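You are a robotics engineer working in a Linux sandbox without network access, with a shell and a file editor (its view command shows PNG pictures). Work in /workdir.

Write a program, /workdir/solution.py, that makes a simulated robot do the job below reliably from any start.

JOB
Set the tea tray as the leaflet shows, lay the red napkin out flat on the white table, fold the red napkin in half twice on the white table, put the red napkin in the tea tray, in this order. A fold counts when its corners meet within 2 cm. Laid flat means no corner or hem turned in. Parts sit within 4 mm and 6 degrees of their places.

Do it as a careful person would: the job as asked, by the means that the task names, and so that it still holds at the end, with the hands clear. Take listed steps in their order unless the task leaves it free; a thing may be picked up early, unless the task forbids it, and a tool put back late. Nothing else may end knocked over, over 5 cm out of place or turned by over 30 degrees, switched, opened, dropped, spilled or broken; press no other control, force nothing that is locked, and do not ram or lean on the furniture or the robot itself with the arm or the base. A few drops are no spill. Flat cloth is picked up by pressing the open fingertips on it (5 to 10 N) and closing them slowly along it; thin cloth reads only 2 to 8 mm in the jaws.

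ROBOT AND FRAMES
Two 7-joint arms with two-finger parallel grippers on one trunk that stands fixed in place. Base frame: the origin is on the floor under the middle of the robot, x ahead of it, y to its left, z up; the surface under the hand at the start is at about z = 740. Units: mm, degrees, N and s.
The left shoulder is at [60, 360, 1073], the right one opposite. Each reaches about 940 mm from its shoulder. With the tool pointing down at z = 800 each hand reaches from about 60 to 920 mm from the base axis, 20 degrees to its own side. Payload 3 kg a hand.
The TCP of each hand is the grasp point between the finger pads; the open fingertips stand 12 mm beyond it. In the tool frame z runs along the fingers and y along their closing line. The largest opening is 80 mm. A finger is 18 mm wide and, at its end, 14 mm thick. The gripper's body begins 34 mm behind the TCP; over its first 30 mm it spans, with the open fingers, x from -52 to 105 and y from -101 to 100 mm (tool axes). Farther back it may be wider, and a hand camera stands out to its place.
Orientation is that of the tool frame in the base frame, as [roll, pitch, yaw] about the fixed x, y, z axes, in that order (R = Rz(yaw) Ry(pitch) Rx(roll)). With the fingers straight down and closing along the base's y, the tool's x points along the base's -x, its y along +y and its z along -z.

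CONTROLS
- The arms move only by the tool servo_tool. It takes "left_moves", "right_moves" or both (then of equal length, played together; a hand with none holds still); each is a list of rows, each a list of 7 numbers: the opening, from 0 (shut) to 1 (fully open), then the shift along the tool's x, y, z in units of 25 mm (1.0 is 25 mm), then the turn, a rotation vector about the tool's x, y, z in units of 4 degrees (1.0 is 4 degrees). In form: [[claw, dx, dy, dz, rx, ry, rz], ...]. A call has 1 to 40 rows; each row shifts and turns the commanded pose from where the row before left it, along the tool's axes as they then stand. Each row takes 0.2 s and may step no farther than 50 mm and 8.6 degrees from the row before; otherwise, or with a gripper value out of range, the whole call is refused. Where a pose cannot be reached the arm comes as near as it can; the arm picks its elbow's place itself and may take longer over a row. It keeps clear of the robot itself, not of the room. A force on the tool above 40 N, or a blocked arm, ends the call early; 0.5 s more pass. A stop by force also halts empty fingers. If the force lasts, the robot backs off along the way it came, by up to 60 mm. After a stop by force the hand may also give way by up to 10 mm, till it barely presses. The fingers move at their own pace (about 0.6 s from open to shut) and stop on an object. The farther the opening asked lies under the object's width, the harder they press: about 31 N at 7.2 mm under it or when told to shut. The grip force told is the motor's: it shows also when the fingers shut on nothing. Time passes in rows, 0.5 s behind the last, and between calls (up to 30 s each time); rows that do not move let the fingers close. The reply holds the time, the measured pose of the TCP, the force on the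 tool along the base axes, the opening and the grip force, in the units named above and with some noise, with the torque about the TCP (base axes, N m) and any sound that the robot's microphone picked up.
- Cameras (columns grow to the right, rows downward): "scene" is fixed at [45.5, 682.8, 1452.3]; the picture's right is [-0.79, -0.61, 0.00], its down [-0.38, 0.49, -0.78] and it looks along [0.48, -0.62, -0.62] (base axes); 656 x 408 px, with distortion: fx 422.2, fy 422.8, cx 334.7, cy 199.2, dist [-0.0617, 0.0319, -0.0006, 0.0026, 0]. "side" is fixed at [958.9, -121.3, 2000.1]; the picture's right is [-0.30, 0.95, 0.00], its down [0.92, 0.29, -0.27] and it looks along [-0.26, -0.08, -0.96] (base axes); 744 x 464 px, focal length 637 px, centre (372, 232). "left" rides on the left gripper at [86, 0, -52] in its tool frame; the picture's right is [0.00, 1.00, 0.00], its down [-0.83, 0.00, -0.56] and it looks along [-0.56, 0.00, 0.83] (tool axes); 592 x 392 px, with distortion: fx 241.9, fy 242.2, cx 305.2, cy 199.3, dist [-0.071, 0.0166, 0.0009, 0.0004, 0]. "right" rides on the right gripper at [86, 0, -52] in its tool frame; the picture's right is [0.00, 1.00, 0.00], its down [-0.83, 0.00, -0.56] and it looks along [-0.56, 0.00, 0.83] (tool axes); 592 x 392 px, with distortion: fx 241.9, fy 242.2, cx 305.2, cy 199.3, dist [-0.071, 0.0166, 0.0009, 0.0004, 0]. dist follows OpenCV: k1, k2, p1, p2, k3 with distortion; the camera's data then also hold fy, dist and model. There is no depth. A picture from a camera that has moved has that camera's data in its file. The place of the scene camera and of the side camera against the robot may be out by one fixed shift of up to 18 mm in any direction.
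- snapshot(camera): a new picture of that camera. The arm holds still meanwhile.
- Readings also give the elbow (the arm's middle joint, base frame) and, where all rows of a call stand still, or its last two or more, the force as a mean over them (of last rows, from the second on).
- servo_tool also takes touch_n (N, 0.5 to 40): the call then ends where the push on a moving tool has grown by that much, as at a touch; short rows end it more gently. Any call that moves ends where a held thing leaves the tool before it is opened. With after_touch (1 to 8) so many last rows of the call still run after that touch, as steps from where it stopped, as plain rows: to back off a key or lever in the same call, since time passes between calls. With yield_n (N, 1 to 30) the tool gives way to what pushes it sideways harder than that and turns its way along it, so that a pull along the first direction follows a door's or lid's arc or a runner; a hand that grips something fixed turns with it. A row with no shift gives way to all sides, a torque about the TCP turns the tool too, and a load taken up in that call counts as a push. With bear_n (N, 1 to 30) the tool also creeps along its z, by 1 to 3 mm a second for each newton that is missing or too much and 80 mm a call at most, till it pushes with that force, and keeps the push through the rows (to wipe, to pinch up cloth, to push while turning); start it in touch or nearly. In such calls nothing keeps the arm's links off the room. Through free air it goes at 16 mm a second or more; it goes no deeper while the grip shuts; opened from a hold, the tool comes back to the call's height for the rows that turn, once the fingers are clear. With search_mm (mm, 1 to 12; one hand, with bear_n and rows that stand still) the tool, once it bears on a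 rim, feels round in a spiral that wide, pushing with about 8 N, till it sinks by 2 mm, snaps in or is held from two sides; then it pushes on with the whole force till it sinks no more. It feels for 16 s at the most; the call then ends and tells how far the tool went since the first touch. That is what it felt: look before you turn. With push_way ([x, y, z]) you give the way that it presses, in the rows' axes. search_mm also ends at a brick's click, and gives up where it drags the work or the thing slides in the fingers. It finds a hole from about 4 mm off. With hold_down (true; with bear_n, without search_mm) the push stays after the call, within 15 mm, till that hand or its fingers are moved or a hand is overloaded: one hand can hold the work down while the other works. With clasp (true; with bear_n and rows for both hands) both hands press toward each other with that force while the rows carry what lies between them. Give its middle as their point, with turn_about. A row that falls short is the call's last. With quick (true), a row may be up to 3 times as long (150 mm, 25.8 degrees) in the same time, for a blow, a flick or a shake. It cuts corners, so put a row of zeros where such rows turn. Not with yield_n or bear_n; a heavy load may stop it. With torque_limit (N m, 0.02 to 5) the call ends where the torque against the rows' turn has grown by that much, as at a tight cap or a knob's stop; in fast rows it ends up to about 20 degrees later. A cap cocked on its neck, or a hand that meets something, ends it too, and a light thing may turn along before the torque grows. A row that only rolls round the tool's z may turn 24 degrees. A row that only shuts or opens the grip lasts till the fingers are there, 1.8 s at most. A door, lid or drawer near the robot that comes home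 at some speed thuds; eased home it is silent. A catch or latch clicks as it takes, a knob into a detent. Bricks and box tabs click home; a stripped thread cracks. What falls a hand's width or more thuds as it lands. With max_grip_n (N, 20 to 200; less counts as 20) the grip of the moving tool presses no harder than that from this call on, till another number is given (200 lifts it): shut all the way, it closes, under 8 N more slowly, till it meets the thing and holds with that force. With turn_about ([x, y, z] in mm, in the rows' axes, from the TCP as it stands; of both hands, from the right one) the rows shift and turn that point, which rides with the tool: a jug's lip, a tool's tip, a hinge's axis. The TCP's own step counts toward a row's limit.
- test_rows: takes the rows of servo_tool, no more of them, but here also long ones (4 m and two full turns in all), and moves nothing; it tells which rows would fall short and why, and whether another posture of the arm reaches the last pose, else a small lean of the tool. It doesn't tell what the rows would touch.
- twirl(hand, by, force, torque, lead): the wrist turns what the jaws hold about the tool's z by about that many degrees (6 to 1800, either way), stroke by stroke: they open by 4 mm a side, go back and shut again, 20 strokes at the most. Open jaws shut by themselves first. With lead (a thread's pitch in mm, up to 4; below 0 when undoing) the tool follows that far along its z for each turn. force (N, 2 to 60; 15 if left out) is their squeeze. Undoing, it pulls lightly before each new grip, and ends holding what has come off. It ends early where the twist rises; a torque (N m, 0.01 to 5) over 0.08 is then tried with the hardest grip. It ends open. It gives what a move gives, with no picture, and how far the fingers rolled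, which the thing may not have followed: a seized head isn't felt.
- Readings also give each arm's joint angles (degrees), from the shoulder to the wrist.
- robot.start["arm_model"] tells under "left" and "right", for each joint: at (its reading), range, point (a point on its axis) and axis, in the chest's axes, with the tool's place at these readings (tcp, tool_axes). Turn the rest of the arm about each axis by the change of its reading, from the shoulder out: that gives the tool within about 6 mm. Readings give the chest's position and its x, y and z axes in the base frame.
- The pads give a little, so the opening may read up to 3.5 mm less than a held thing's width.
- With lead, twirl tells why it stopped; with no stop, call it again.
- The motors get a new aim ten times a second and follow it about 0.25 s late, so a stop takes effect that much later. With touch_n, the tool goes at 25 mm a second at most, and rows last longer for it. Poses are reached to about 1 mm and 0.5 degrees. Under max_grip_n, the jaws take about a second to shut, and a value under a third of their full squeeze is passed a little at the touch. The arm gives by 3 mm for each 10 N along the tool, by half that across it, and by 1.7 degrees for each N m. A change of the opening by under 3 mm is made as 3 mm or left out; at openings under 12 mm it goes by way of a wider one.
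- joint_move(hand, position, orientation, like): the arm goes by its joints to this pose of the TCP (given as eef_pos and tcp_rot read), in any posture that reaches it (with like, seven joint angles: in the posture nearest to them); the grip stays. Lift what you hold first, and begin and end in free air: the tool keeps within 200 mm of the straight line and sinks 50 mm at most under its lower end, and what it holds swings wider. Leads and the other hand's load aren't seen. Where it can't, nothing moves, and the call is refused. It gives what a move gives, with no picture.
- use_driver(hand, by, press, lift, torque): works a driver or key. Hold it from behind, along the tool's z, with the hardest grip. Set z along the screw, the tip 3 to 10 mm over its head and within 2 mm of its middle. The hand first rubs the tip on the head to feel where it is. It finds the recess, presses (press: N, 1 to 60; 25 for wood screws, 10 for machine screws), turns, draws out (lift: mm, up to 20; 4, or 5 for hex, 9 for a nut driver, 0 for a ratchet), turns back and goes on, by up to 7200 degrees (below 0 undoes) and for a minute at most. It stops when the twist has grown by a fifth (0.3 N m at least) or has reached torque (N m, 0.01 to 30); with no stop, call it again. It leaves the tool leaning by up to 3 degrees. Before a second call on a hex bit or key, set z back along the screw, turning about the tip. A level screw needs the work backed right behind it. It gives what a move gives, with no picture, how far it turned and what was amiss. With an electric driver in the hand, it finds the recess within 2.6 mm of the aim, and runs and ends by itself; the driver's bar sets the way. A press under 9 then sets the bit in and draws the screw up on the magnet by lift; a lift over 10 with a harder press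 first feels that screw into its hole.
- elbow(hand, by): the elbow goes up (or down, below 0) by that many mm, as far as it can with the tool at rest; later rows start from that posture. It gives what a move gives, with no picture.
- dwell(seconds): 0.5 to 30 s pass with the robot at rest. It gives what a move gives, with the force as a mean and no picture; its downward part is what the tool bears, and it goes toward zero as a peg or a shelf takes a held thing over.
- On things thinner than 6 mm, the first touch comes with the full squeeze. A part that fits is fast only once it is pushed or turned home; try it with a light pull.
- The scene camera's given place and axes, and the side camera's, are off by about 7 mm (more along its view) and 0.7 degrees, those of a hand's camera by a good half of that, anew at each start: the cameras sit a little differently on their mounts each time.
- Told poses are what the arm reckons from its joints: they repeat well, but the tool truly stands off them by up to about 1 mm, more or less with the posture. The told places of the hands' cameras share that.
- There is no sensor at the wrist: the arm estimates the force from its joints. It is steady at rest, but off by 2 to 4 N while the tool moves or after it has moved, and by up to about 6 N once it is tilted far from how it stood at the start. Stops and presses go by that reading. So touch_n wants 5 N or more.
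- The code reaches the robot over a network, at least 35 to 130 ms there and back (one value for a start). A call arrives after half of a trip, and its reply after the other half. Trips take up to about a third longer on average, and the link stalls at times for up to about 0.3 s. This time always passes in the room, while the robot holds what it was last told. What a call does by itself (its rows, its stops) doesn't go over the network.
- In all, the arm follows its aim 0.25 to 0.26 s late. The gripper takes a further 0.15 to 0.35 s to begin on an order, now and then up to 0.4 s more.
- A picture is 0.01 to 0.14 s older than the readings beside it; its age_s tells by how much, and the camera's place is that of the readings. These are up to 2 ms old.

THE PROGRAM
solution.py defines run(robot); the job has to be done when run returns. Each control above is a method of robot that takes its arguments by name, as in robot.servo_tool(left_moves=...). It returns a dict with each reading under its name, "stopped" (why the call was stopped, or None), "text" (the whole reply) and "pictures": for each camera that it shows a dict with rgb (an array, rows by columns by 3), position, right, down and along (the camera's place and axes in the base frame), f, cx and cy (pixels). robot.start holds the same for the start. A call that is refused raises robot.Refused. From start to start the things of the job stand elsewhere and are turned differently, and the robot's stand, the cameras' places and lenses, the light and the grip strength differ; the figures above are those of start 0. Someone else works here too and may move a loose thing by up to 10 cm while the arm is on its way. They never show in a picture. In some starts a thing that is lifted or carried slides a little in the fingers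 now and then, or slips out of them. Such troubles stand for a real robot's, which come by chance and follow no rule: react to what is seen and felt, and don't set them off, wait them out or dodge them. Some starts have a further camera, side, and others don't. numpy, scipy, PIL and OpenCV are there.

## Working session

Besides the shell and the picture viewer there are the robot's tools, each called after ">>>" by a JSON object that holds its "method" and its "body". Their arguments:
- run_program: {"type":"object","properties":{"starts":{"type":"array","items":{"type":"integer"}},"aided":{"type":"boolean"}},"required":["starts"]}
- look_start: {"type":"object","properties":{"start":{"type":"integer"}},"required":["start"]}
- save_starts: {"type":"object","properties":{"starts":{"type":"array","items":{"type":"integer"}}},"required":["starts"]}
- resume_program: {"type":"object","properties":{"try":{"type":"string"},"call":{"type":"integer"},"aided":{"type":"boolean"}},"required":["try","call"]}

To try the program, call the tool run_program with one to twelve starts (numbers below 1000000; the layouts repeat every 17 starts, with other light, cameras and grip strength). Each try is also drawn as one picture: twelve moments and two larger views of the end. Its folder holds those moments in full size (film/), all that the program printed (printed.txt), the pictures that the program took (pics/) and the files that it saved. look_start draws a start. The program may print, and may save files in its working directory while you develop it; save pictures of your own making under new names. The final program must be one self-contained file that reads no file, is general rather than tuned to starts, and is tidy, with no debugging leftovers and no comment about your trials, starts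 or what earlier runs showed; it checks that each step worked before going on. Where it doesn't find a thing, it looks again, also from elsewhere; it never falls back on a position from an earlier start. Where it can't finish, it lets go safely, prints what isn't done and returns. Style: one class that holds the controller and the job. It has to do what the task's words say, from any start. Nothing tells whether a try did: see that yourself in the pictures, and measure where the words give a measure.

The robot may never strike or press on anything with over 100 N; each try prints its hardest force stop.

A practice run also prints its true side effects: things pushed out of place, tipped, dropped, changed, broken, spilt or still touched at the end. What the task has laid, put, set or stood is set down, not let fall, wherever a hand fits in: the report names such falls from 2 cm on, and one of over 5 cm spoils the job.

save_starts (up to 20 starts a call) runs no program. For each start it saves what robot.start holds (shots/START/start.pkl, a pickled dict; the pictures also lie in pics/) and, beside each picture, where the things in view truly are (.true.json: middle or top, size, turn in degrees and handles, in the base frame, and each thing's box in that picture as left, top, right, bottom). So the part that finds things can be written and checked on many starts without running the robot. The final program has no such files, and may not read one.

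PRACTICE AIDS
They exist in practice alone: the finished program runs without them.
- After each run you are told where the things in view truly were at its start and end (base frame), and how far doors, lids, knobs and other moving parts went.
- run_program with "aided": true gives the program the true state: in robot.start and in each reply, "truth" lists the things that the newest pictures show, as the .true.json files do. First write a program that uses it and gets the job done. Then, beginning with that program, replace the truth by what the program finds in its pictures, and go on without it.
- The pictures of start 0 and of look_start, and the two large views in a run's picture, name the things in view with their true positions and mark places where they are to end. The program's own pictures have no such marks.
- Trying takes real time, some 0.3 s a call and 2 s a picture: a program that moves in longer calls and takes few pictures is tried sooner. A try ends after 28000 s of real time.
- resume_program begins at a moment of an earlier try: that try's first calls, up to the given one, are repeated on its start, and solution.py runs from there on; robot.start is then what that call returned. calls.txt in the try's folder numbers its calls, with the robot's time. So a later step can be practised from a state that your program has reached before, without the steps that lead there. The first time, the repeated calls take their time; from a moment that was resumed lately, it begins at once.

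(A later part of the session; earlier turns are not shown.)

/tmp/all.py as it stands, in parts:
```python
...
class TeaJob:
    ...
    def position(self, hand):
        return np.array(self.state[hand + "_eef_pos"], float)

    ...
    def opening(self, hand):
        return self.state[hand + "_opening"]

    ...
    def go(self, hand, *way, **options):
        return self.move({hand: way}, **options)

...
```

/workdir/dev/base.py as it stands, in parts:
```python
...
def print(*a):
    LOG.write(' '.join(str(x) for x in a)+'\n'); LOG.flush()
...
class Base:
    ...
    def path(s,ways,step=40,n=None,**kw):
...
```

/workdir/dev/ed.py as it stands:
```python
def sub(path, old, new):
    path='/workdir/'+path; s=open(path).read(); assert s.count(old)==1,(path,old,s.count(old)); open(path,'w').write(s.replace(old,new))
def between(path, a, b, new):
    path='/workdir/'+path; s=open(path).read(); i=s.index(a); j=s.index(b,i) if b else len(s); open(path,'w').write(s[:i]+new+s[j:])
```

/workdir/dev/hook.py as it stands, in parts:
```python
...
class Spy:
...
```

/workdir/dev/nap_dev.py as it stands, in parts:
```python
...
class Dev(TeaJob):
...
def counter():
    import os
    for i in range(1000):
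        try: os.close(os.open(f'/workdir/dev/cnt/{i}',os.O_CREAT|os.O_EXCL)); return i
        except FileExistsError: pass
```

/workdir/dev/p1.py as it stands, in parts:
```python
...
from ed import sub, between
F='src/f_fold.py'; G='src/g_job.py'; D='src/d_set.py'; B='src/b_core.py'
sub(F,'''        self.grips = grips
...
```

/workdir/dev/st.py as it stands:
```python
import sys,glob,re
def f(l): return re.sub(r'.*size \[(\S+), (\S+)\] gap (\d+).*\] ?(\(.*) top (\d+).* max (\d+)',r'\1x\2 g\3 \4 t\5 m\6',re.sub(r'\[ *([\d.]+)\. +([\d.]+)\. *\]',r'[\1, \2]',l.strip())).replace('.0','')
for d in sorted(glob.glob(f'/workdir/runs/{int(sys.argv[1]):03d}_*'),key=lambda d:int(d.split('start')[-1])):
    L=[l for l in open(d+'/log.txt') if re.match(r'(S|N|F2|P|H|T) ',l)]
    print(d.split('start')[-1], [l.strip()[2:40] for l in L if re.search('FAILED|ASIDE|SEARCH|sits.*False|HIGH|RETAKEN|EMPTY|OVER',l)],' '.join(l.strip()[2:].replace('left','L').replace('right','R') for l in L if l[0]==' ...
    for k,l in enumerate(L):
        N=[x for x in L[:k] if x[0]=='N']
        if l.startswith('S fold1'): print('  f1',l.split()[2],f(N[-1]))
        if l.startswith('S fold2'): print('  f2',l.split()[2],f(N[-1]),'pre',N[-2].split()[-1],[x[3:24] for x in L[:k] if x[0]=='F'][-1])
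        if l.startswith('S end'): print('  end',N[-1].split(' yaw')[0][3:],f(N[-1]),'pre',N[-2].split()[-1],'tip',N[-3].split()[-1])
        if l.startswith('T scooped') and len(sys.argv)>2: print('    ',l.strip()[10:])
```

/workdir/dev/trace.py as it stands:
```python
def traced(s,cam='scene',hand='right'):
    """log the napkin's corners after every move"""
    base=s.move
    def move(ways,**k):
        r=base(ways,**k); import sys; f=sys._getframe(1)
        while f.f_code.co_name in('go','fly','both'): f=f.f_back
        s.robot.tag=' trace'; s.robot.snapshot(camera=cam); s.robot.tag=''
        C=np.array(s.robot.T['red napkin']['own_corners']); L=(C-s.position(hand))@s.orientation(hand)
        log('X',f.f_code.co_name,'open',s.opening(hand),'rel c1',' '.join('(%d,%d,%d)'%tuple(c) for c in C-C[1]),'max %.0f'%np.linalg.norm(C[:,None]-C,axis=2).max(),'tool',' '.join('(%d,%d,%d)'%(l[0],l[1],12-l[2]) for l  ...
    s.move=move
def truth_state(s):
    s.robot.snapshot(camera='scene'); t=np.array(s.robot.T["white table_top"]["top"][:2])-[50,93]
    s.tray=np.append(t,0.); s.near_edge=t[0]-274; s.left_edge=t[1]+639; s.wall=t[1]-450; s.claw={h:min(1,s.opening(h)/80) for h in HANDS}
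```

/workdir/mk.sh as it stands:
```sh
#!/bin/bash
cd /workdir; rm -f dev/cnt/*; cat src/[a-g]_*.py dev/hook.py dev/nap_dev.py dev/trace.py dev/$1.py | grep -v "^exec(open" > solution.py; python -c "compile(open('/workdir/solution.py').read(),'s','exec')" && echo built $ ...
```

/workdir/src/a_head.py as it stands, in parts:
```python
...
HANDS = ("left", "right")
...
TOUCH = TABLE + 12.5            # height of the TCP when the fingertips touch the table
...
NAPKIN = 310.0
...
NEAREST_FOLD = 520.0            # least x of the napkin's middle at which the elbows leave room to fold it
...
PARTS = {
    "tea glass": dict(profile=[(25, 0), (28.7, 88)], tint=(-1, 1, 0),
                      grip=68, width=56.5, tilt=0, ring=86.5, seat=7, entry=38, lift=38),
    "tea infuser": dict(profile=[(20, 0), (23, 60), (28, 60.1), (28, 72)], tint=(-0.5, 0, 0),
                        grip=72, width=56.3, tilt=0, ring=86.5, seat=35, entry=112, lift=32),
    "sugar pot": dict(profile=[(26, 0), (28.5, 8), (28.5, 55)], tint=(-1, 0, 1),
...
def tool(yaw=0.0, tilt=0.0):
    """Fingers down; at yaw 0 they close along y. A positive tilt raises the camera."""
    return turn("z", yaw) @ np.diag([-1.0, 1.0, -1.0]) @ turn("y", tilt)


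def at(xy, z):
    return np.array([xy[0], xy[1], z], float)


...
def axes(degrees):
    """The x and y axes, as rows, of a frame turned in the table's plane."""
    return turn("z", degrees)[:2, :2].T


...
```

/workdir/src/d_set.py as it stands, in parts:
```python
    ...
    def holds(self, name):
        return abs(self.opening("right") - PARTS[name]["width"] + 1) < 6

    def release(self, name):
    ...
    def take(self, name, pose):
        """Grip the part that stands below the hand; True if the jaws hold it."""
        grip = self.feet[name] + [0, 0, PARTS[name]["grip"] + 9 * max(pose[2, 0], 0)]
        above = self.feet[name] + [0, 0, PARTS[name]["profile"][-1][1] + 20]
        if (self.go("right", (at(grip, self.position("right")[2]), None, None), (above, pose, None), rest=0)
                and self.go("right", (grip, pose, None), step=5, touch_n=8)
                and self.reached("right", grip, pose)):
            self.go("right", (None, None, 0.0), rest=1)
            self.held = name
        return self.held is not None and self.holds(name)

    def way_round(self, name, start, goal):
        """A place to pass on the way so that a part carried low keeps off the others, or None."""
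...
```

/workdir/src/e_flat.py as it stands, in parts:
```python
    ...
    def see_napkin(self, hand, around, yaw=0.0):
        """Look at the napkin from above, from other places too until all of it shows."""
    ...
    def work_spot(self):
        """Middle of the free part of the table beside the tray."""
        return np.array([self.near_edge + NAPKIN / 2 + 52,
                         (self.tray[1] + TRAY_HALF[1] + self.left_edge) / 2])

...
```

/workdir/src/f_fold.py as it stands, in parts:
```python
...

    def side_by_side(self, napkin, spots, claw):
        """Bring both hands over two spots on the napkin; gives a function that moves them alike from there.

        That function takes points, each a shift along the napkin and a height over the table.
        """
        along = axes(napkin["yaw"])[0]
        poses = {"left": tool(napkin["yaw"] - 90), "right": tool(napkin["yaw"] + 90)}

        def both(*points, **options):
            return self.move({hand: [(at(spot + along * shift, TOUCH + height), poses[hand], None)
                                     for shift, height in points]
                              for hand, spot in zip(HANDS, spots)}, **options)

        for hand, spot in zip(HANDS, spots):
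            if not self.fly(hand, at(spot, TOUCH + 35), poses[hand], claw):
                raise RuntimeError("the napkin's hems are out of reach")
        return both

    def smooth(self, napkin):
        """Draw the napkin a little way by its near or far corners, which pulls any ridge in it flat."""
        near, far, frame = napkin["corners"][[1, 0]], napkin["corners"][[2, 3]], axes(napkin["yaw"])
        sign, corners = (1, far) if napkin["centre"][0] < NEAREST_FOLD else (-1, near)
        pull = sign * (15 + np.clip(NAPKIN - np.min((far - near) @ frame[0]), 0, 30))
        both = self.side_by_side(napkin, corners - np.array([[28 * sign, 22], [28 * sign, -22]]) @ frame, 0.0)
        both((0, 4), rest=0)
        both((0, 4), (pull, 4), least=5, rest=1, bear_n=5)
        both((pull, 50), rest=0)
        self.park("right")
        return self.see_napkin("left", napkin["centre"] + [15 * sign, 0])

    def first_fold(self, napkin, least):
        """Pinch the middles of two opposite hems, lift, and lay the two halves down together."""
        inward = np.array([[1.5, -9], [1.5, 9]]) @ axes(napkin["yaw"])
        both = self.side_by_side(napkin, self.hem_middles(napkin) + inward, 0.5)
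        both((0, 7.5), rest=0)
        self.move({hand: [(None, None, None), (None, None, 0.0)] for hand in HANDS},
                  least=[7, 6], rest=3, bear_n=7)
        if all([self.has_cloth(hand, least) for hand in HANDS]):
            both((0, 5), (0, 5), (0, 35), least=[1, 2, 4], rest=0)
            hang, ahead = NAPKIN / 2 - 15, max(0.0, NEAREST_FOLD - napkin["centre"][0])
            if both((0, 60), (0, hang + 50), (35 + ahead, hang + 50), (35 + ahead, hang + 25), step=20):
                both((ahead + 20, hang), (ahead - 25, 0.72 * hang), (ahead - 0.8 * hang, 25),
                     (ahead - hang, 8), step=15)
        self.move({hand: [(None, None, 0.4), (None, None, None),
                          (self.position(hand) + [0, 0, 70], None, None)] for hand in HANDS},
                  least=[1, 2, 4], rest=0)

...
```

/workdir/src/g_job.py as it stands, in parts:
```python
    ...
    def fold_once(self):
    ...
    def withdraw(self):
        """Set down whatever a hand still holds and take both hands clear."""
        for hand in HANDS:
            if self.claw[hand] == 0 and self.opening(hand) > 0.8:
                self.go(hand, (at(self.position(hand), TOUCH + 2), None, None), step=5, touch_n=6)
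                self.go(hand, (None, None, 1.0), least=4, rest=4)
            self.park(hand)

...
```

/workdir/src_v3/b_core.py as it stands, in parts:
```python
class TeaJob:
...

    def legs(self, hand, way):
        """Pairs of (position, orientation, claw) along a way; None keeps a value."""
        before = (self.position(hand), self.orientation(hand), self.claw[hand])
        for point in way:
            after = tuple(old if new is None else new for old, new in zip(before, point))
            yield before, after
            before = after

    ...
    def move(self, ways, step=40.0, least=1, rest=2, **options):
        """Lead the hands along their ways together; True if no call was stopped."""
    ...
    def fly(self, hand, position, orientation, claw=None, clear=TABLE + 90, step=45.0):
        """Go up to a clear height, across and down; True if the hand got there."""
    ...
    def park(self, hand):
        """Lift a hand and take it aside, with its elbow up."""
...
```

```bash
cd /workdir && python3 dev/st.py 99 v | grep -v "^    " | cut -c1-150; for s in 279 330 364; do echo == $s; awk '/^S flat/{p=1} p' runs/099_start$s/log.txt | grep -v snap | head -12| cut -c1-190; done; echo == 262; awk '/^S flat/{p=1} p' runs/099_start262/log.txt | grep -v snap | head -6| cut -c1-190; echo == 245; grep -v snap runs/099_start245/log.txt | sed -n '/sits tea glass/,/SEARCH/p' | cut -c1-190
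```

```text
245 ['CARRY FAILED tea infuser', 'SEARCH tea infuser', 'SEARCH tea infuser', 'SEARCH tea infuser', 'FAILED the tea infuser cannot be found'] 
262 [] L 2.0 R 2.0 R 2.2 R 3.2
  f1 172 160x323 g10 (-9,-313,4) (0,0,2) (-5,10,1) (-15,-305,1) t756 m323
  f2 214 165x166 g10 (-4,2,2) (0,0,2) (-10,-3,10) (-11,-4,1) t761 m13 pre 20 drawn 10.5 depth 1.6 
  end [-8. 61.] 167x169 g6 (1,1,9) (0,0,9) (3,-11,17) (7,-9,8) t760 m15 pre 15 tip 13
279 ['HIGH sugar pot lid 7.7', 'HIGH sugar pot lid 7.2', 'HIGH sugar pot lid 7.3', 'HIGH sugar pot lid 7.2', 'HIGH sugar pot lid 7.0', 'HIGH sugar pot
296 ['sits milk jug True high 0.0 RETAKEN of'] L 2.1 R 2.1 R 2.1 R 3.1
  f1 175 160x321 g9 (-11,-313,1) (0,0,2) (-5,8,1) (-17,-306,1) t754 m321
  f2 215 163x169 g14 (-2,2,2) (0,0,2) (-7,2,6) (-7,-4,1) t763 m8 pre 8 drawn 10.5 depth 0.0 
  end [-7. 62.] 166x167 g6 (-1,-1,8) (0,0,9) (-1,-10,12) (4,-8,8) t760 m10 pre 11 tip 9
313 [] L 2.1 R 2.1 R 2.1 R 3.1
  f1 179 159x321 g9 (-19,-312,1) (0,0,2) (-4,10,1) (-25,-304,1) t755 m322
  f2 219 162x169 g12 (-3,3,2) (0,0,2) (-8,-1,6) (-10,-3,1) t760 m10 pre 10 drawn 12.0 depth 0.0 
  end [-4. 64.] 169x165 g9 (-4,1,8) (0,0,9) (0,-9,14) (1,-5,8) t767 m12 pre 12 tip 11
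330 ["FAILED the napkin's hems are out of re"] 
347 [] L 2.0 R 2.0 R 2.2 R 3.2
  f1 174 161x320 g11 (-11,-312,2) (0,0,2) (-6,7,1) (-15,-306,1) t754 m319
  f2 214 167x161 g9 (2,-2,2) (0,0,2) (-4,-2,6) (-4,-6,1) t756 m7 pre 7 drawn 7.3 depth 1.3 n
  end [-8. 61.] 169x166 g9 (1,4,8) (0,0,9) (1,-6,13) (5,-3,8) t765 m11 pre 11 tip 10
364 ["FAILED the napkin's hems are out of re"] 
== 279
S flat 167 tray [525.3, -110.0, 0.1] [525.0, -110.0, 750.0] edges [-274.6, 641.4, -450.0] mount [0.2, 1.7, 0.5, -0.1, 0.2, -0.1] [1.4, -3.5, 6.4, 0.3, -0.4, -0.1]
  #168 [318] side_by_side/smooth left n=16 [584.8, 430.5, 786.4] [-179.9, 0.2, 89.9] F [-1.4, 1.8, -0.3] open 0.0 
  #169 [323] side_by_side/smooth right n=19 [571.7, 146.6, 835.6] [180.0, -0.1, -92.9] F [-0.3, 0.8, 0.7] open 0.0 
     TEXT ['right hand out of reach, approached as far as the arm can: row 16 (row 16: the arm would meet the other arm; short by 22.0 mm and 3.0 degrees)']
  #170 [324] side_by_side/smooth right n=6 [571.2, 146.9, 837.3] [-179.9, -0.1, -92.8] F [0.3, 0.4, 1.5] open 0.0 
     TEXT ['right hand out of reach, approached as far as the arm can: row 1 (row 1: the arm would meet the other arm; short by 32.0 mm and 0.0 degrees)']
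  #171 [325] side_by_side/smooth right n=4 [571.2, 147.0, 837.3] [-179.9, -0.1, -92.8] F [0.2, 0.4, 1.5] open 0.0 
     TEXT ['right hand out of reach, approached as far as the arm can: row 1 (row 1: the arm would meet the other arm; short by 22.0 mm and 3.0 degrees)']
S FAILED the napkin's hems are out of reach
  #172 [327] park/withdraw left n=6 [583.9, 430.5, 970.4] [-179.9, 0.3, 89.9] F [0.6, 0.4, 0.5] open 79.6 
  #173 [331] joint_move swing/park left [400.2, 648.3, 1070.0] [-179.9, 0.1, 179.9] J [-16.3, -18.8, -22.6, 137.5, -8.1, 60.2, -33.9] 
  #174 [333] park/withdraw right n=5 [571.7, 147.0, 970.8] [179.9, 0.1, -92.8] F [0.3, 0.7, -0.8] open 79.9 
== 330
S flat 142 tray [524.9, -110.6, -0.1] [525.0, -110.0, 750.0] edges [-273.8, 643.7, -450.5] mount [-1.9, -3.1, -0.9, 0.1, -0.4, -0.3] [-4.6, -1.4, -0.2, 0.2, -0.8, -0.5]
  #143 [281] side_by_side/smooth left n=16 [586.7, 429.6, 788.0] [-179.9, -0.1, 90.1] F [-0.1, 0.7, 0.4] open 0.0 
  #144 [287] side_by_side/smooth right n=19 [574.7, 145.4, 836.9] [179.9, -0.2, -93.0] F [-0.7, -0.7, -0.2] open 0.0 
     TEXT ['right hand out of reach, approached as far as the arm can: row 16 (row 16: the arm would meet the other arm; short by 22.0 mm and 3.0 degrees)']
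  #145 [288] side_by_side/smooth right n=6 [574.2, 145.2, 869.9] [179.9, -0.2, -93.0] F [0.4, 0.9, -1.8] open 0.0 
     TEXT ['right hand out of reach, approached as far as the arm can: row 2 (row 2: the arm would meet the other arm; short by 33.0 mm and 0.0 degrees)']
  #146 [289] side_by_side/smooth right n=4 [574.2, 145.2, 869.8] [179.9, -0.2, -93.0] F [0.5, 0.7, -1.9] open 0.0 
     TEXT ['right hand out of reach, approached as far as the arm can: row 1 (row 1: the arm would meet the other arm; short by 45.0 mm and 3.0 degrees)']
S FAILED the napkin's hems are out of reach
  #147 [292] park/withdraw left n=6 [586.2, 429.2, 969.7] [-179.8, -0.4, 89.8] F [0.3, 0.2, -0.3] open 80.0 
  #148 [295] joint_move swing/park left [399.4, 648.0, 1070.1] [180.0, -0.1, -179.9] J [-16.5, -18.9, -22.4, 137.5, -8.2, 60.3, -33.6] 
  #149 [298] park/withdraw right n=4 [574.0, 145.0, 970.0] [-180.0, -0.1, -92.8] F [-0.1, 0.2, -1.3] open 80.0 
== 364
S flat 144 tray [525.1, -110.2, -0.2] [525.0, -110.0, 750.0] edges [-274.7, 639.3, -450.0] mount [-2.7, 2.1, 5.1, -0.1, -0.2, -0.2] [-1.5, -2.2, 0.4, 0.4, -0.3, 0.2]
  #145 [293] side_by_side/smooth left n=16 [582.1, 429.7, 787.2] [-180.0, 0.1, 90.0] F [-0.3, -0.1, 0.9] open 0.0 
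  #146 [298] side_by_side/smooth right n=19 [580.0, 154.1, 835.6] [179.9, 0.2, -91.5] F [1.5, 1.1, -1.9] open 0.0 
     TEXT ['right hand out of reach, approached as far as the arm can: row 16 (row 16: the arm would meet the other arm; short by 11.0 mm and 1.0 degrees)']
  #147 [299] side_by_side/smooth right n=6 [579.2, 155.0, 834.8] [180.0, 0.1, -91.7] F [2.7, 0.9, -1.4] open 0.0 
     TEXT ['right hand out of reach, approached as far as the arm can: row 1 (row 1: the arm would meet the other arm; short by 34.0 mm and 0.0 degrees)']
  #148 [300] side_by_side/smooth right n=4 [579.2, 155.0, 834.8] [180.0, 0.1, -91.7] F [2.6, 0.7, -1.5] open 0.0 
     TEXT ['right hand out of reach, approached as far as the arm can: row 1 (row 1: the arm would meet the other arm; short by 10.0 mm and 2.0 degrees)']
S FAILED the napkin's hems are out of reach
  #149 [303] park/withdraw left n=6 [582.0, 429.2, 970.1] [179.9, 0.1, 90.0] F [-0.4, 0.0, -0.7] open 79.7 
  #150 [307] joint_move swing/park left [399.3, 648.4, 1070.4] [-180.0, 0.2, -180.0] J [-16.3, -19.0, -22.7, 137.6, -8.1, 60.1, -33.9] 
  #151 [309] park/withdraw right n=5 [578.7, 154.9, 969.9] [-180.0, -0.1, -91.7] F [2.1, -0.6, -0.5] open 79.8 
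== 262
S flat 144 tray [524.8, -109.4, 0.3] [525.0, -110.0, 750.0] edges [-274.6, 634.0, -450.5] mount [0.4, 5.7, 4.9, 0.1, -0.1, 0.0] [3.3, -1.0, 7.7, 0.2, 0.0, 0.1]
  #145 [288] side_by_side/smooth left n=16 [586.1, 420.1, 787.7] [179.9, 0.1, 87.5] F [0.7, 1.4, -0.6] open 0.0 
  #146 [293] side_by_side/smooth right n=19 [584.0, 162.4, 787.5] [179.9, 0.0, -92.8] F [2.7, 0.4, -1.8] open 0.0 
  #147 [294] both/smooth left n=1 [585.7, 419.2, 756.6] [179.9, 0.1, 87.5] F [-2.2, 3.1, -0.9] open 0.0 
  #147 [294] both/smooth right n=1 [585.4, 162.0, 756.3] [179.9, 0.0, -92.3] F [2.0, -0.5, -1.6] open 0.0 
  #148 [297] both/smooth left n=11 [604.8, 419.0, 753.5] [180.0, -0.3, 87.4] F [-1.8, 0.6, 5.4] open 0.0 
== 245
P sits tea glass True high -0.3  off [-0.9, 0.7] true [-1.5, 0.0, 0.0] 0
  #29 [55] hover/hover right n=9 [422.0, -412.3, 857.5] [180.0, -0.2, -180.0] F [-0.9, -0.3, 1.9] open 80.0 
P hover tea infuser [421.8, -412.4, 740.0] err [-0.2, 0.6, 0.0] (0, 0) clear 46
  #31 [57] take/take right n=2 [421.4, -413.2, 832.2] [180.0, 0.3, -180.0] F [-0.8, -0.4, 1.5] open 80.0 
  #32 [59] take/take right n=7 [422.5, -411.8, 812.3] [-180.0, -0.2, 180.0] F [-1.5, -1.6, 1.4] open 80.0 
  #33 [60] take/take right n=2 [422.6, -411.8, 812.4] [-180.0, -0.2, 180.0] F [-1.2, -1.3, 1.6] open 56.8 
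  #34 [62] carry/carry right n=3 [421.9, -411.8, 843.4] [-180.0, -0.1, 180.0] F [-0.5, 0.7, 0.3] open 47.0 STOP stopped in row 3 (right hand): the held thing left the tool; the commanded pos
P CARRY FAILED tea infuser
  #35 [65] release/set_part right n=10 [422.0, -411.6, 899.9] [-179.9, -0.2, -179.9] F [-2.4, 0.2, 1.1] open 79.5 
  #36 [67] hover/hover right n=4 [422.1, -412.3, 857.0] [-180.0, -0.2, -179.9] F [-0.3, 0.6, 1.1] open 79.5 
P SEARCH tea infuser
```

```bash
cd /workdir && cat > dev/e49.py <<'E'
def run(robot):
    s=Dev(Spy(robot)); name='tea infuser'; k=counter()
    under=[3.0,5.0,7.5,2.0][k%4]
    def rel(tag):
        s.robot.snapshot(camera='right'); t=s.robot.T[name]
        print(tag,s.position('right'),s.opening('right'),s.state['right_finger_force'],t['centre'],t['foot_top_z'],t['tilt'],str(s.state['stopped'])[:60])
    s.go('right',(None,None,(56.3-under)/80),rest=1); print('under',under,s.opening('right'),s.state['right_finger_force'])
    p=s.position('right')
    s.go('right',(at(p,844),None,None),step=12,rest=0); rel('lifted')
    s.go('right',(None,None,None),rest=5); rel('later')
E
./mk.sh e49; sed -n 30,35p runs/099_start245/calls.txt; sed -n 30,35p runs/077_start208/calls.txt; grep -B3 -A1 "CARRY FAILED" runs/094_start219/log.txt runs/069_start44/log.txt | cut -c1-200
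```

```text
built e49
30 55.2 s snapshot
31 56.6 s servo_tool
32 58.6 s servo_tool
33 60.5 s servo_tool
34 61.8 s servo_tool
35 65.2 s servo_tool
30 55.5 s snapshot
31 56.9 s servo_tool
32 58.7 s servo_tool
33 60.9 s servo_tool
34 62.6 s servo_tool
35 65.5 s servo_tool
runs/094_start219/log.txt-  #32 [60] take/take right n=7 [482.3, -531.4, 811.9] [-179.9, 0.0, -179.9] F [-0.2, -0.1, 1.0] open 80.1 
runs/094_start219/log.txt-  #33 [61] take/take right n=2 [482.2, -531.6, 811.9] [179.7, 0.1, 179.7] F [0.1, 0.0, 0.2] open 57.4 
runs/094_start219/log.txt-  #34 [63] carry/carry right n=4 [482.5, -532.2, 848.1] [179.7, -0.2, 179.7] F [0.4, 0.4, -0.6] open 4.8 STOP stopped in row 4 (right hand): the held thing left the tool; the
runs/094_start219/log.txt:P CARRY FAILED tea infuser
runs/094_start219/log.txt-  #35 [66] release/set_part right n=10 [482.3, -531.8, 900.2] [179.7, -0.2, 179.7] F [0.6, -0.8, 0.2] open 80.1 
--
runs/069_start44/log.txt-  #32 [58] take/take right n=7 [539.6, -454.3, 811.8] [-179.9, 0.0, -179.8] F [0.1, 1.1, 1.4] open 79.9 
runs/069_start44/log.txt-  #33 [60] take/take right n=2 [539.7, -454.3, 811.8] [-179.9, 0.0, -179.8] F [0.5, 1.0, 1.5] open 56.1 
runs/069_start44/log.txt-  #34 [62] carry/carry right n=4 [539.3, -454.2, 849.8] [-179.9, 0.0, -179.8] F [0.1, -0.1, -1.1] open 48.4 
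runs/069_start44/log.txt:P CARRY FAILED tea infuser
runs/069_start44/log.txt-  #35 [65] release/set_part right n=10 [539.9, -454.1, 899.6] [-179.9, 0.0, -179.8] F [-0.8, -0.1, -1.5] open 80.1 
```

>>> {"method": "resume_program", "body": {"try": "099_start245", "call": 32, "aided": true}}

```text
start 245: the program ran to its end; ended at 63 s after 5 calls; force stops 0; side effects: none; picture: runs/100_start245/film.png
truly, at the start (base frame, mm): tea glass middle [322.0, 116.0, 784.0], turned -125.0 degrees; tea infuser middle [422.0, -413.0, 776.0], turned 170.0 degrees; sugar pot middle [342.0, -216.0, 768.0], turned 89.0 degrees; sugar pot lid middle [290.0, 19.0, 756.0], turned -133.0 degrees; milk jug middle [325.0, -80.0, 774.0], turned 97.0 degrees; red napkin middle [442.0, 328.0, 744.0], its own corners [[479.0, 292.0, 741.0], [579.0, 487.0, 741.0], [405.0, 302.0, 741.0], [301.0, 179.0, 741.0]], 70% lying open; white table top [575.0, -17.0, 740.0], turned 90.0 degrees; tea tray top [525.0, -62.0, 747.0], turned -90.0 degrees; tea tray middle [525.0, -110.0, 750.0], turned -90.0 degrees; leaflet middle [782.0, -232.0, 873.0], turned -88.0 degrees
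truly, at the end (base frame, mm): tea glass middle [610.0, -239.0, 791.0], turned -126.0 degrees; tea infuser middle [421.0, -406.0, 776.0], turned 173.0 degrees; sugar pot middle [342.0, -216.0, 768.0], turned 89.0 degrees; sugar pot lid middle [290.0, 19.0, 756.0], turned -133.0 degrees; milk jug middle [325.0, -80.0, 774.0], turned 97.0 degrees; red napkin middle [442.0, 328.0, 744.0], its own corners [[479.0, 292.0, 741.0], [579.0, 487.0, 741.0], [405.0, 302.0, 741.0], [301.0, 179.0, 741.0]], 70% lying open; white table top [575.0, -17.0, 740.0], turned 90.0 degrees; tea tray top [525.0, -62.0, 747.0], turned -90.0 degrees; tea tray middle [525.0, -110.0, 750.0], turned -90.0 degrees; pizza box lid flap middle [458.0, 640.0, 741.0], turned to 0.0 degrees (shut 90.0, open 0.0); pizza box right lid wing middle [340.0, 759.0, 741.0], turned to 0.0 degrees (shut 90.0, open 0.0); pizza box lid middle [458.0, 763.0, 741.0], turned to 0.0 degrees (shut 90.0, open 0.0); pizza box left lid wing middle [575.0, 759.0, 741.0], turned to 0.0 degrees (shut 90.0, open 0.0); leaflet middle [782.0, -232.0, 873.0], turned -88.0 degrees; pizza box back wall middle [458.0, 890.0, 741.0], turned to -0.0 degrees (shut 90.0, open 0.0); pizza box right back ear middle [331.0, 890.0, 741.0], turned to 0.0 degrees (shut 90.0, open 0.0)
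truly, parts that move: pizza box lid flap turns from 90 (shut) to 0 (open) degrees: 0 at the start, 0 to 0 on the way, 0 at the end; pizza box right lid wing turns from 90 (shut) to 0 (open) degrees: 0 at the start, 0 to 0 on the way, 0 at the end; pizza box lid turns from 90 (shut) to 0 (open) degrees: 0 at the start, 0 to 0 on the way, 0 at the end; pizza box left lid wing turns from 90 (shut) to 0 (open) degrees: 0 at the start, 0 to 0 on the way, 0 at the end; pizza box back wall turns from 90 (shut) to 0 (open) degrees: -0 at the start, -0 to -0 on the way, -0 at the end; pizza box left back ear turns from 90 (shut) to 0 (open) degrees: 0 at the start, 0 to 0 on the way, 0 at the end; pizza box right back ear turns from 90 (shut) to 0 (open) degrees: 0 at the start, 0 to 0 on the way, 0 at the end
under 3.0 57.4 15.9
lifted [ 422.1 -411.2  843.1] 52.8 0.2 [421.0, -406.0, 777.0] [740.0, 813.0] 0 stopped in row 3 (right hand): the held thing left the tool;
later [ 422.2 -411.3  843. ] 52.8 0.0 [421.0, -406.0, 776.0] [740.0, 812.0] 0 None
```

>>> {"method": "resume_program", "body": {"try": "099_start245", "call": 32, "aided": true}}

```text
start 245: the program ran to its end; ended at 64 s after 5 calls; force stops 0; side effects: tea infuser is still touched; picture: runs/101_start245/film.png
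truly, at the start (base frame, mm): tea glass middle [322.0, 116.0, 784.0], turned -125.0 degrees; tea infuser middle [422.0, -413.0, 776.0], turned 170.0 degrees; sugar pot middle [342.0, -216.0, 768.0], turned 89.0 degrees; sugar pot lid middle [290.0, 19.0, 756.0], turned -133.0 degrees; milk jug middle [325.0, -80.0, 774.0], turned 97.0 degrees; red napkin middle [442.0, 328.0, 744.0], its own corners [[479.0, 292.0, 741.0], [579.0, 487.0, 741.0], [405.0, 302.0, 741.0], [301.0, 179.0, 741.0]], 70% lying open; white table top [575.0, -17.0, 740.0], turned 90.0 degrees; tea tray top [525.0, -62.0, 747.0], turned -90.0 degrees; tea tray middle [525.0, -110.0, 750.0], turned -90.0 degrees; leaflet middle [782.0, -232.0, 873.0], turned -88.0 degrees
truly, at the end (base frame, mm): tea glass middle [610.0, -239.0, 791.0], turned -126.0 degrees; tea infuser middle [422.0, -411.0, 808.0], turned 170.0 degrees; sugar pot middle [342.0, -216.0, 768.0], turned 89.0 degrees; sugar pot lid middle [290.0, 19.0, 756.0], turned -133.0 degrees; milk jug middle [325.0, -80.0, 774.0], turned 97.0 degrees; red napkin middle [442.0, 328.0, 744.0], its own corners [[479.0, 292.0, 741.0], [579.0, 487.0, 741.0], [405.0, 302.0, 741.0], [301.0, 179.0, 741.0]], 70% lying open; white table top [575.0, -17.0, 740.0], turned 90.0 degrees; tea tray top [525.0, -62.0, 747.0], turned -90.0 degrees; tea tray middle [525.0, -110.0, 750.0], turned -90.0 degrees; pizza box lid flap middle [458.0, 640.0, 741.0], turned to 0.0 degrees (shut 90.0, open 0.0); pizza box right lid wing middle [340.0, 759.0, 741.0], turned to 0.0 degrees (shut 90.0, open 0.0); pizza box lid middle [458.0, 763.0, 741.0], turned to 0.0 degrees (shut 90.0, open 0.0); pizza box left lid wing middle [575.0, 759.0, 741.0], turned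 to 0.0 degrees (shut 90.0, open 0.0); leaflet middle [782.0, -232.0, 873.0], turned -88.0 degrees; pizza box back wall middle [458.0, 890.0, 741.0], turned to -0.0 degrees (shut 90.0, open 0.0); pizza box right back ear middle [331.0, 890.0, 741.0], turned to 0.0 degrees (shut 90.0, open 0.0)
truly, parts that move: pizza box lid flap turns from 90 (shut) to 0 (open) degrees: 0 at the start, 0 to 0 on the way, 0 at the end; pizza box right lid wing turns from 90 (shut) to 0 (open) degrees: 0 at the start, 0 to 0 on the way, 0 at the end; pizza box lid turns from 90 (shut) to 0 (open) degrees: 0 at the start, 0 to 0 on the way, 0 at the end; pizza box left lid wing turns from 90 (shut) to 0 (open) degrees: 0 at the start, 0 to 0 on the way, 0 at the end; pizza box back wall turns from 90 (shut) to 0 (open) degrees: -0 at the start, -0 to -0 on the way, -0 at the end; pizza box right back ear turns from 90 (shut) to 0 (open) degrees: 0 at the start, 0 to 0 on the way, 0 at the end
under 5.0 57.1 22.1
lifted [ 422.4 -411.2  843.9] 57.1 21.5 [422.0, -411.0, 808.0] [772.0, 844.0] 0 None
later [ 422.5 -411.3  843.7] 57.1 22.1 [422.0, -411.0, 808.0] [771.0, 844.0] 0 None
```

>>> {"method": "resume_program", "body": {"try": "099_start245", "call": 32, "aided": true}}

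```text
start 245: the program ran to its end; ended at 63 s after 5 calls; force stops 0; side effects: tea infuser is still touched; picture: runs/102_start245/film.png
truly, at the start (base frame, mm): tea glass middle [322.0, 116.0, 784.0], turned -125.0 degrees; tea infuser middle [422.0, -413.0, 776.0], turned 170.0 degrees; sugar pot middle [342.0, -216.0, 768.0], turned 89.0 degrees; sugar pot lid middle [290.0, 19.0, 756.0], turned -133.0 degrees; milk jug middle [325.0, -80.0, 774.0], turned 97.0 degrees; red napkin middle [442.0, 328.0, 744.0], its own corners [[479.0, 292.0, 741.0], [579.0, 487.0, 741.0], [405.0, 302.0, 741.0], [301.0, 179.0, 741.0]], 70% lying open; white table top [575.0, -17.0, 740.0], turned 90.0 degrees; tea tray top [525.0, -62.0, 747.0], turned -90.0 degrees; tea tray middle [525.0, -110.0, 750.0], turned -90.0 degrees; leaflet middle [782.0, -232.0, 873.0], turned -88.0 degrees
truly, at the end (base frame, mm): tea glass middle [610.0, -239.0, 791.0], turned -126.0 degrees; tea infuser middle [422.0, -412.0, 808.0], turned 170.0 degrees; sugar pot middle [342.0, -216.0, 768.0], turned 89.0 degrees; sugar pot lid middle [290.0, 19.0, 756.0], turned -133.0 degrees; milk jug middle [325.0, -80.0, 774.0], turned 97.0 degrees; red napkin middle [442.0, 328.0, 744.0], its own corners [[479.0, 292.0, 741.0], [579.0, 487.0, 741.0], [405.0, 302.0, 741.0], [301.0, 179.0, 741.0]], 70% lying open; white table top [575.0, -17.0, 740.0], turned 90.0 degrees; tea tray top [525.0, -62.0, 747.0], turned -90.0 degrees; tea tray middle [525.0, -110.0, 750.0], turned -90.0 degrees; pizza box lid flap middle [458.0, 640.0, 741.0], turned to 0.0 degrees (shut 90.0, open 0.0); pizza box right lid wing middle [340.0, 759.0, 741.0], turned to 0.0 degrees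 (shut 90.0, open 0.0); pizza box lid middle [458.0, 763.0, 741.0], turned to 0.0 degrees (shut 90.0, open 0.0); pizza box left lid wing middle [575.0, 759.0, 741.0], turned to 0.0 degrees (shut 90.0, open 0.0); leaflet middle [782.0, -232.0, 873.0], turned -88.0 degrees; pizza box back wall middle [458.0, 890.0, 741.0], turned to -0.0 degrees (shut 90.0, open 0.0); pizza box right back ear middle [331.0, 890.0, 741.0], turned to 0.0 degrees (shut 90.0, open 0.0)
truly, parts that move: pizza box lid flap turns from 90 (shut) to 0 (open) degrees: 0 at the start, 0 to 0 on the way, 0 at the end; pizza box right lid wing turns from 90 (shut) to 0 (open) degrees: 0 at the start, 0 to 0 on the way, 0 at the end; pizza box lid turns from 90 (shut) to 0 (open) degrees: 0 at the start, 0 to 0 on the way, 0 at the end; pizza box left lid wing turns from 90 (shut) to 0 (open) degrees: 0 at the start, 0 to 0 on the way, 0 at the end; pizza box back wall turns from 90 (shut) to 0 (open) degrees: -0 at the start, -0 to -0 on the way, -0 at the end; pizza box right back ear turns from 90 (shut) to 0 (open) degrees: 0 at the start, 0 to 0 on the way, 0 at the end
under 7.5 57.1 29.6
lifted [ 422.1 -411.2  844.1] 57.1 29.0 [422.0, -411.0, 808.0] [772.0, 844.0] 0 None
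later [ 422.2 -411.3  843.8] 57.1 29.6 [422.0, -412.0, 808.0] [772.0, 844.0] 0 None
```

```bash
cd /workdir && python3 - <<'E'
import sys; sys.path.insert(0,'dev')
from ed import *
sub('src/d_set.py','''            self.go("right", (None, None, 0.0), rest=1)
            self.held = name
''','''            self.go("right", (None, None, 0.0), rest=1)
            self.held = name
            if name == "tea infuser":       # top-heavy: jaws that snap shut as it slips would knock it over
                self.go("right", (None, None, (self.opening("right") - 3.5) / 80), rest=2)
''')
sub('src/d_set.py','''        return abs(self.opening("right") - PARTS[name]["width"] + 1) < 6
''','''        return self.grips("right") and abs(self.opening("right") - PARTS[name]["width"] + 1) < 6
''')
sub('src/b_core.py','''    def legs(self, hand, way):''','''    def grips(self, hand):
        return self.state[hand + "_finger_force"] > 4 and self.opening(hand) > 0.8

    def legs(self, hand, way):''')
sub('src/g_job.py','if self.claw[hand] == 0 and self.opening(hand) > 0.8:','if self.grips(hand):')
between('src/f_fold.py','    def side_by_side(','    def first_fold(','''    def side_by_side(self, napkin, spots, claw):
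        """Bring both hands over two spots on the napkin; gives a function that moves them alike, or None.

        That function takes points, each a shift along the napkin and a height over the table.
        """
        along = axes(napkin["yaw"])[0]
        poses = {"left": tool(napkin["yaw"] - 90), "right": tool(napkin["yaw"] + 90)}

        def both(*points, **options):
            return self.move({hand: [(at(spot + along * shift, TOUCH + height), poses[hand], None)
                                     for shift, height in points]
                              for hand, spot in zip(HANDS, spots)}, **options)

        for attempt in range(2):
            if all(self.fly(hand, at(spot, TOUCH + 35), poses[hand], claw)
                   for hand, spot in zip(HANDS, spots)):
                return both
            self.park("right")
            self.park("left")
        return None

    def smooth(self, napkin):
        """Draw the napkin a little way by its near or far corners, which pulls any ridge in it flat."""
        near, far, frame = napkin["corners"][[1, 0]], napkin["corners"][[2, 3]], axes(napkin["yaw"])
        sign, corners = (1, far) if napkin["centre"][0] < NEAREST_FOLD else (-1, near)
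        pull = sign * (15 + np.clip(NAPKIN - np.min((far - near) @ frame[0]), 0, 30))
        self.park("left")
        both = self.side_by_side(napkin, corners - np.array([[28 * sign, 22], [28 * sign, -22]]) @ frame, 0.0)
        if both:
            both((0, 4), rest=0)
            both((0, 4), (pull, 4), least=5, rest=1, bear_n=5)
            both((pull, 50), rest=0)
            self.park("right")
        return self.see_napkin("left", napkin["centre"] + [15 * sign, 0])

''')
sub('src/f_fold.py','''inward, 0.5)
''','''inward, 0.5)
        if not both:
            raise RuntimeError("the napkin's hems are out of reach")
''')
E
awk 'length>110 {print FILENAME": "FNR": "length}' src/*.py
cat > dev/e49.py <<'E'
def run(robot):
    s=Dev(Spy(robot))
    if robot.start['clock']>200:
        truth_state(s); print('elbow',s.state['left_elbow'],s.state['left_joint angles']); s.napkin=s.see_napkin('left',s.work_spot()); s.fold_once()
        print(''.join(l[:150].rstrip()+'\n' for l in open('log.txt') if l[0] in 'NRH' or 'TEXT' in l or 'side_by' in l)); return
    name='tea infuser'
    def rel(tag):
        s.robot.snapshot(camera='right'); t=s.robot.T[name]
        print(tag,s.position('right'),s.opening('right'),s.state['right_finger_force'],t['centre'],t['foot_top_z'],t['tilt'],str(s.state['stopped'])[:60])
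    s.go('right',(None,None,(s.opening('right')-3.5)/80),rest=2); print(s.opening('right'),s.state['right_finger_force'])
    p=s.position('right')
    s.go('right',(at(p,844),None,None),step=12,rest=0); rel('lifted')
    s.go('right',(at(p+[100,60,0],844),None,None),step=18); rel('later')
E
./mk.sh e49
```

```text
built e49
```

```bash
cd /workdir; ls; wc -l src/*.py; cat mk.sh; cat dev/e49.py
```

```text
__pycache__
dev
mk.sh
pics
runs
shots
solution.py
src
src_v1
src_v2
src_v3
start0
v
   75 src/a_head.py
  182 src/b_core.py
  146 src/c_tray.py
   96 src/d_parts.py
  199 src/d_set.py
  103 src/e_flat.py
  211 src/f_fold.py
  114 src/g_job.py
 1126 total
#!/bin/bash
cd /workdir; rm -f dev/cnt/*; cat src/[a-g]_*.py dev/hook.py dev/nap_dev.py dev/trace.py dev/$1.py | grep -v "^exec(open" > solution.py; python -c "compile(open('/workdir/solution.py').read(),'s','exec')" && echo built $1
def run(robot):
    s=Dev(Spy(robot))
    if robot.start['clock']>200:
        truth_state(s); print('elbow',s.state['left_elbow'],s.state['left_joint angles']); s.napkin=s.see_napkin('left',s.work_spot()); s.fold_once()
        print(''.join(l[:150].rstrip()+'\n' for l in open('log.txt') if l[0] in 'NRH' or 'TEXT' in l or 'side_by' in l)); return
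    name='tea infuser'
    def rel(tag):
        s.robot.snapshot(camera='right'); t=s.robot.T[name]
        print(tag,s.position('right'),s.opening('right'),s.state['right_finger_force'],t['centre'],t['foot_top_z'],t['tilt'],str(s.state['stopped'])[:60])
    s.go('right',(None,None,(s.opening('right')-3.5)/80),rest=2); print(s.opening('right'),s.state['right_finger_force'])
    p=s.position('right')
    s.go('right',(at(p,844),None,None),step=12,rest=0); rel('lifted')
    s.go('right',(at(p+[100,60,0],844),None,None),step=18); rel('later')
```

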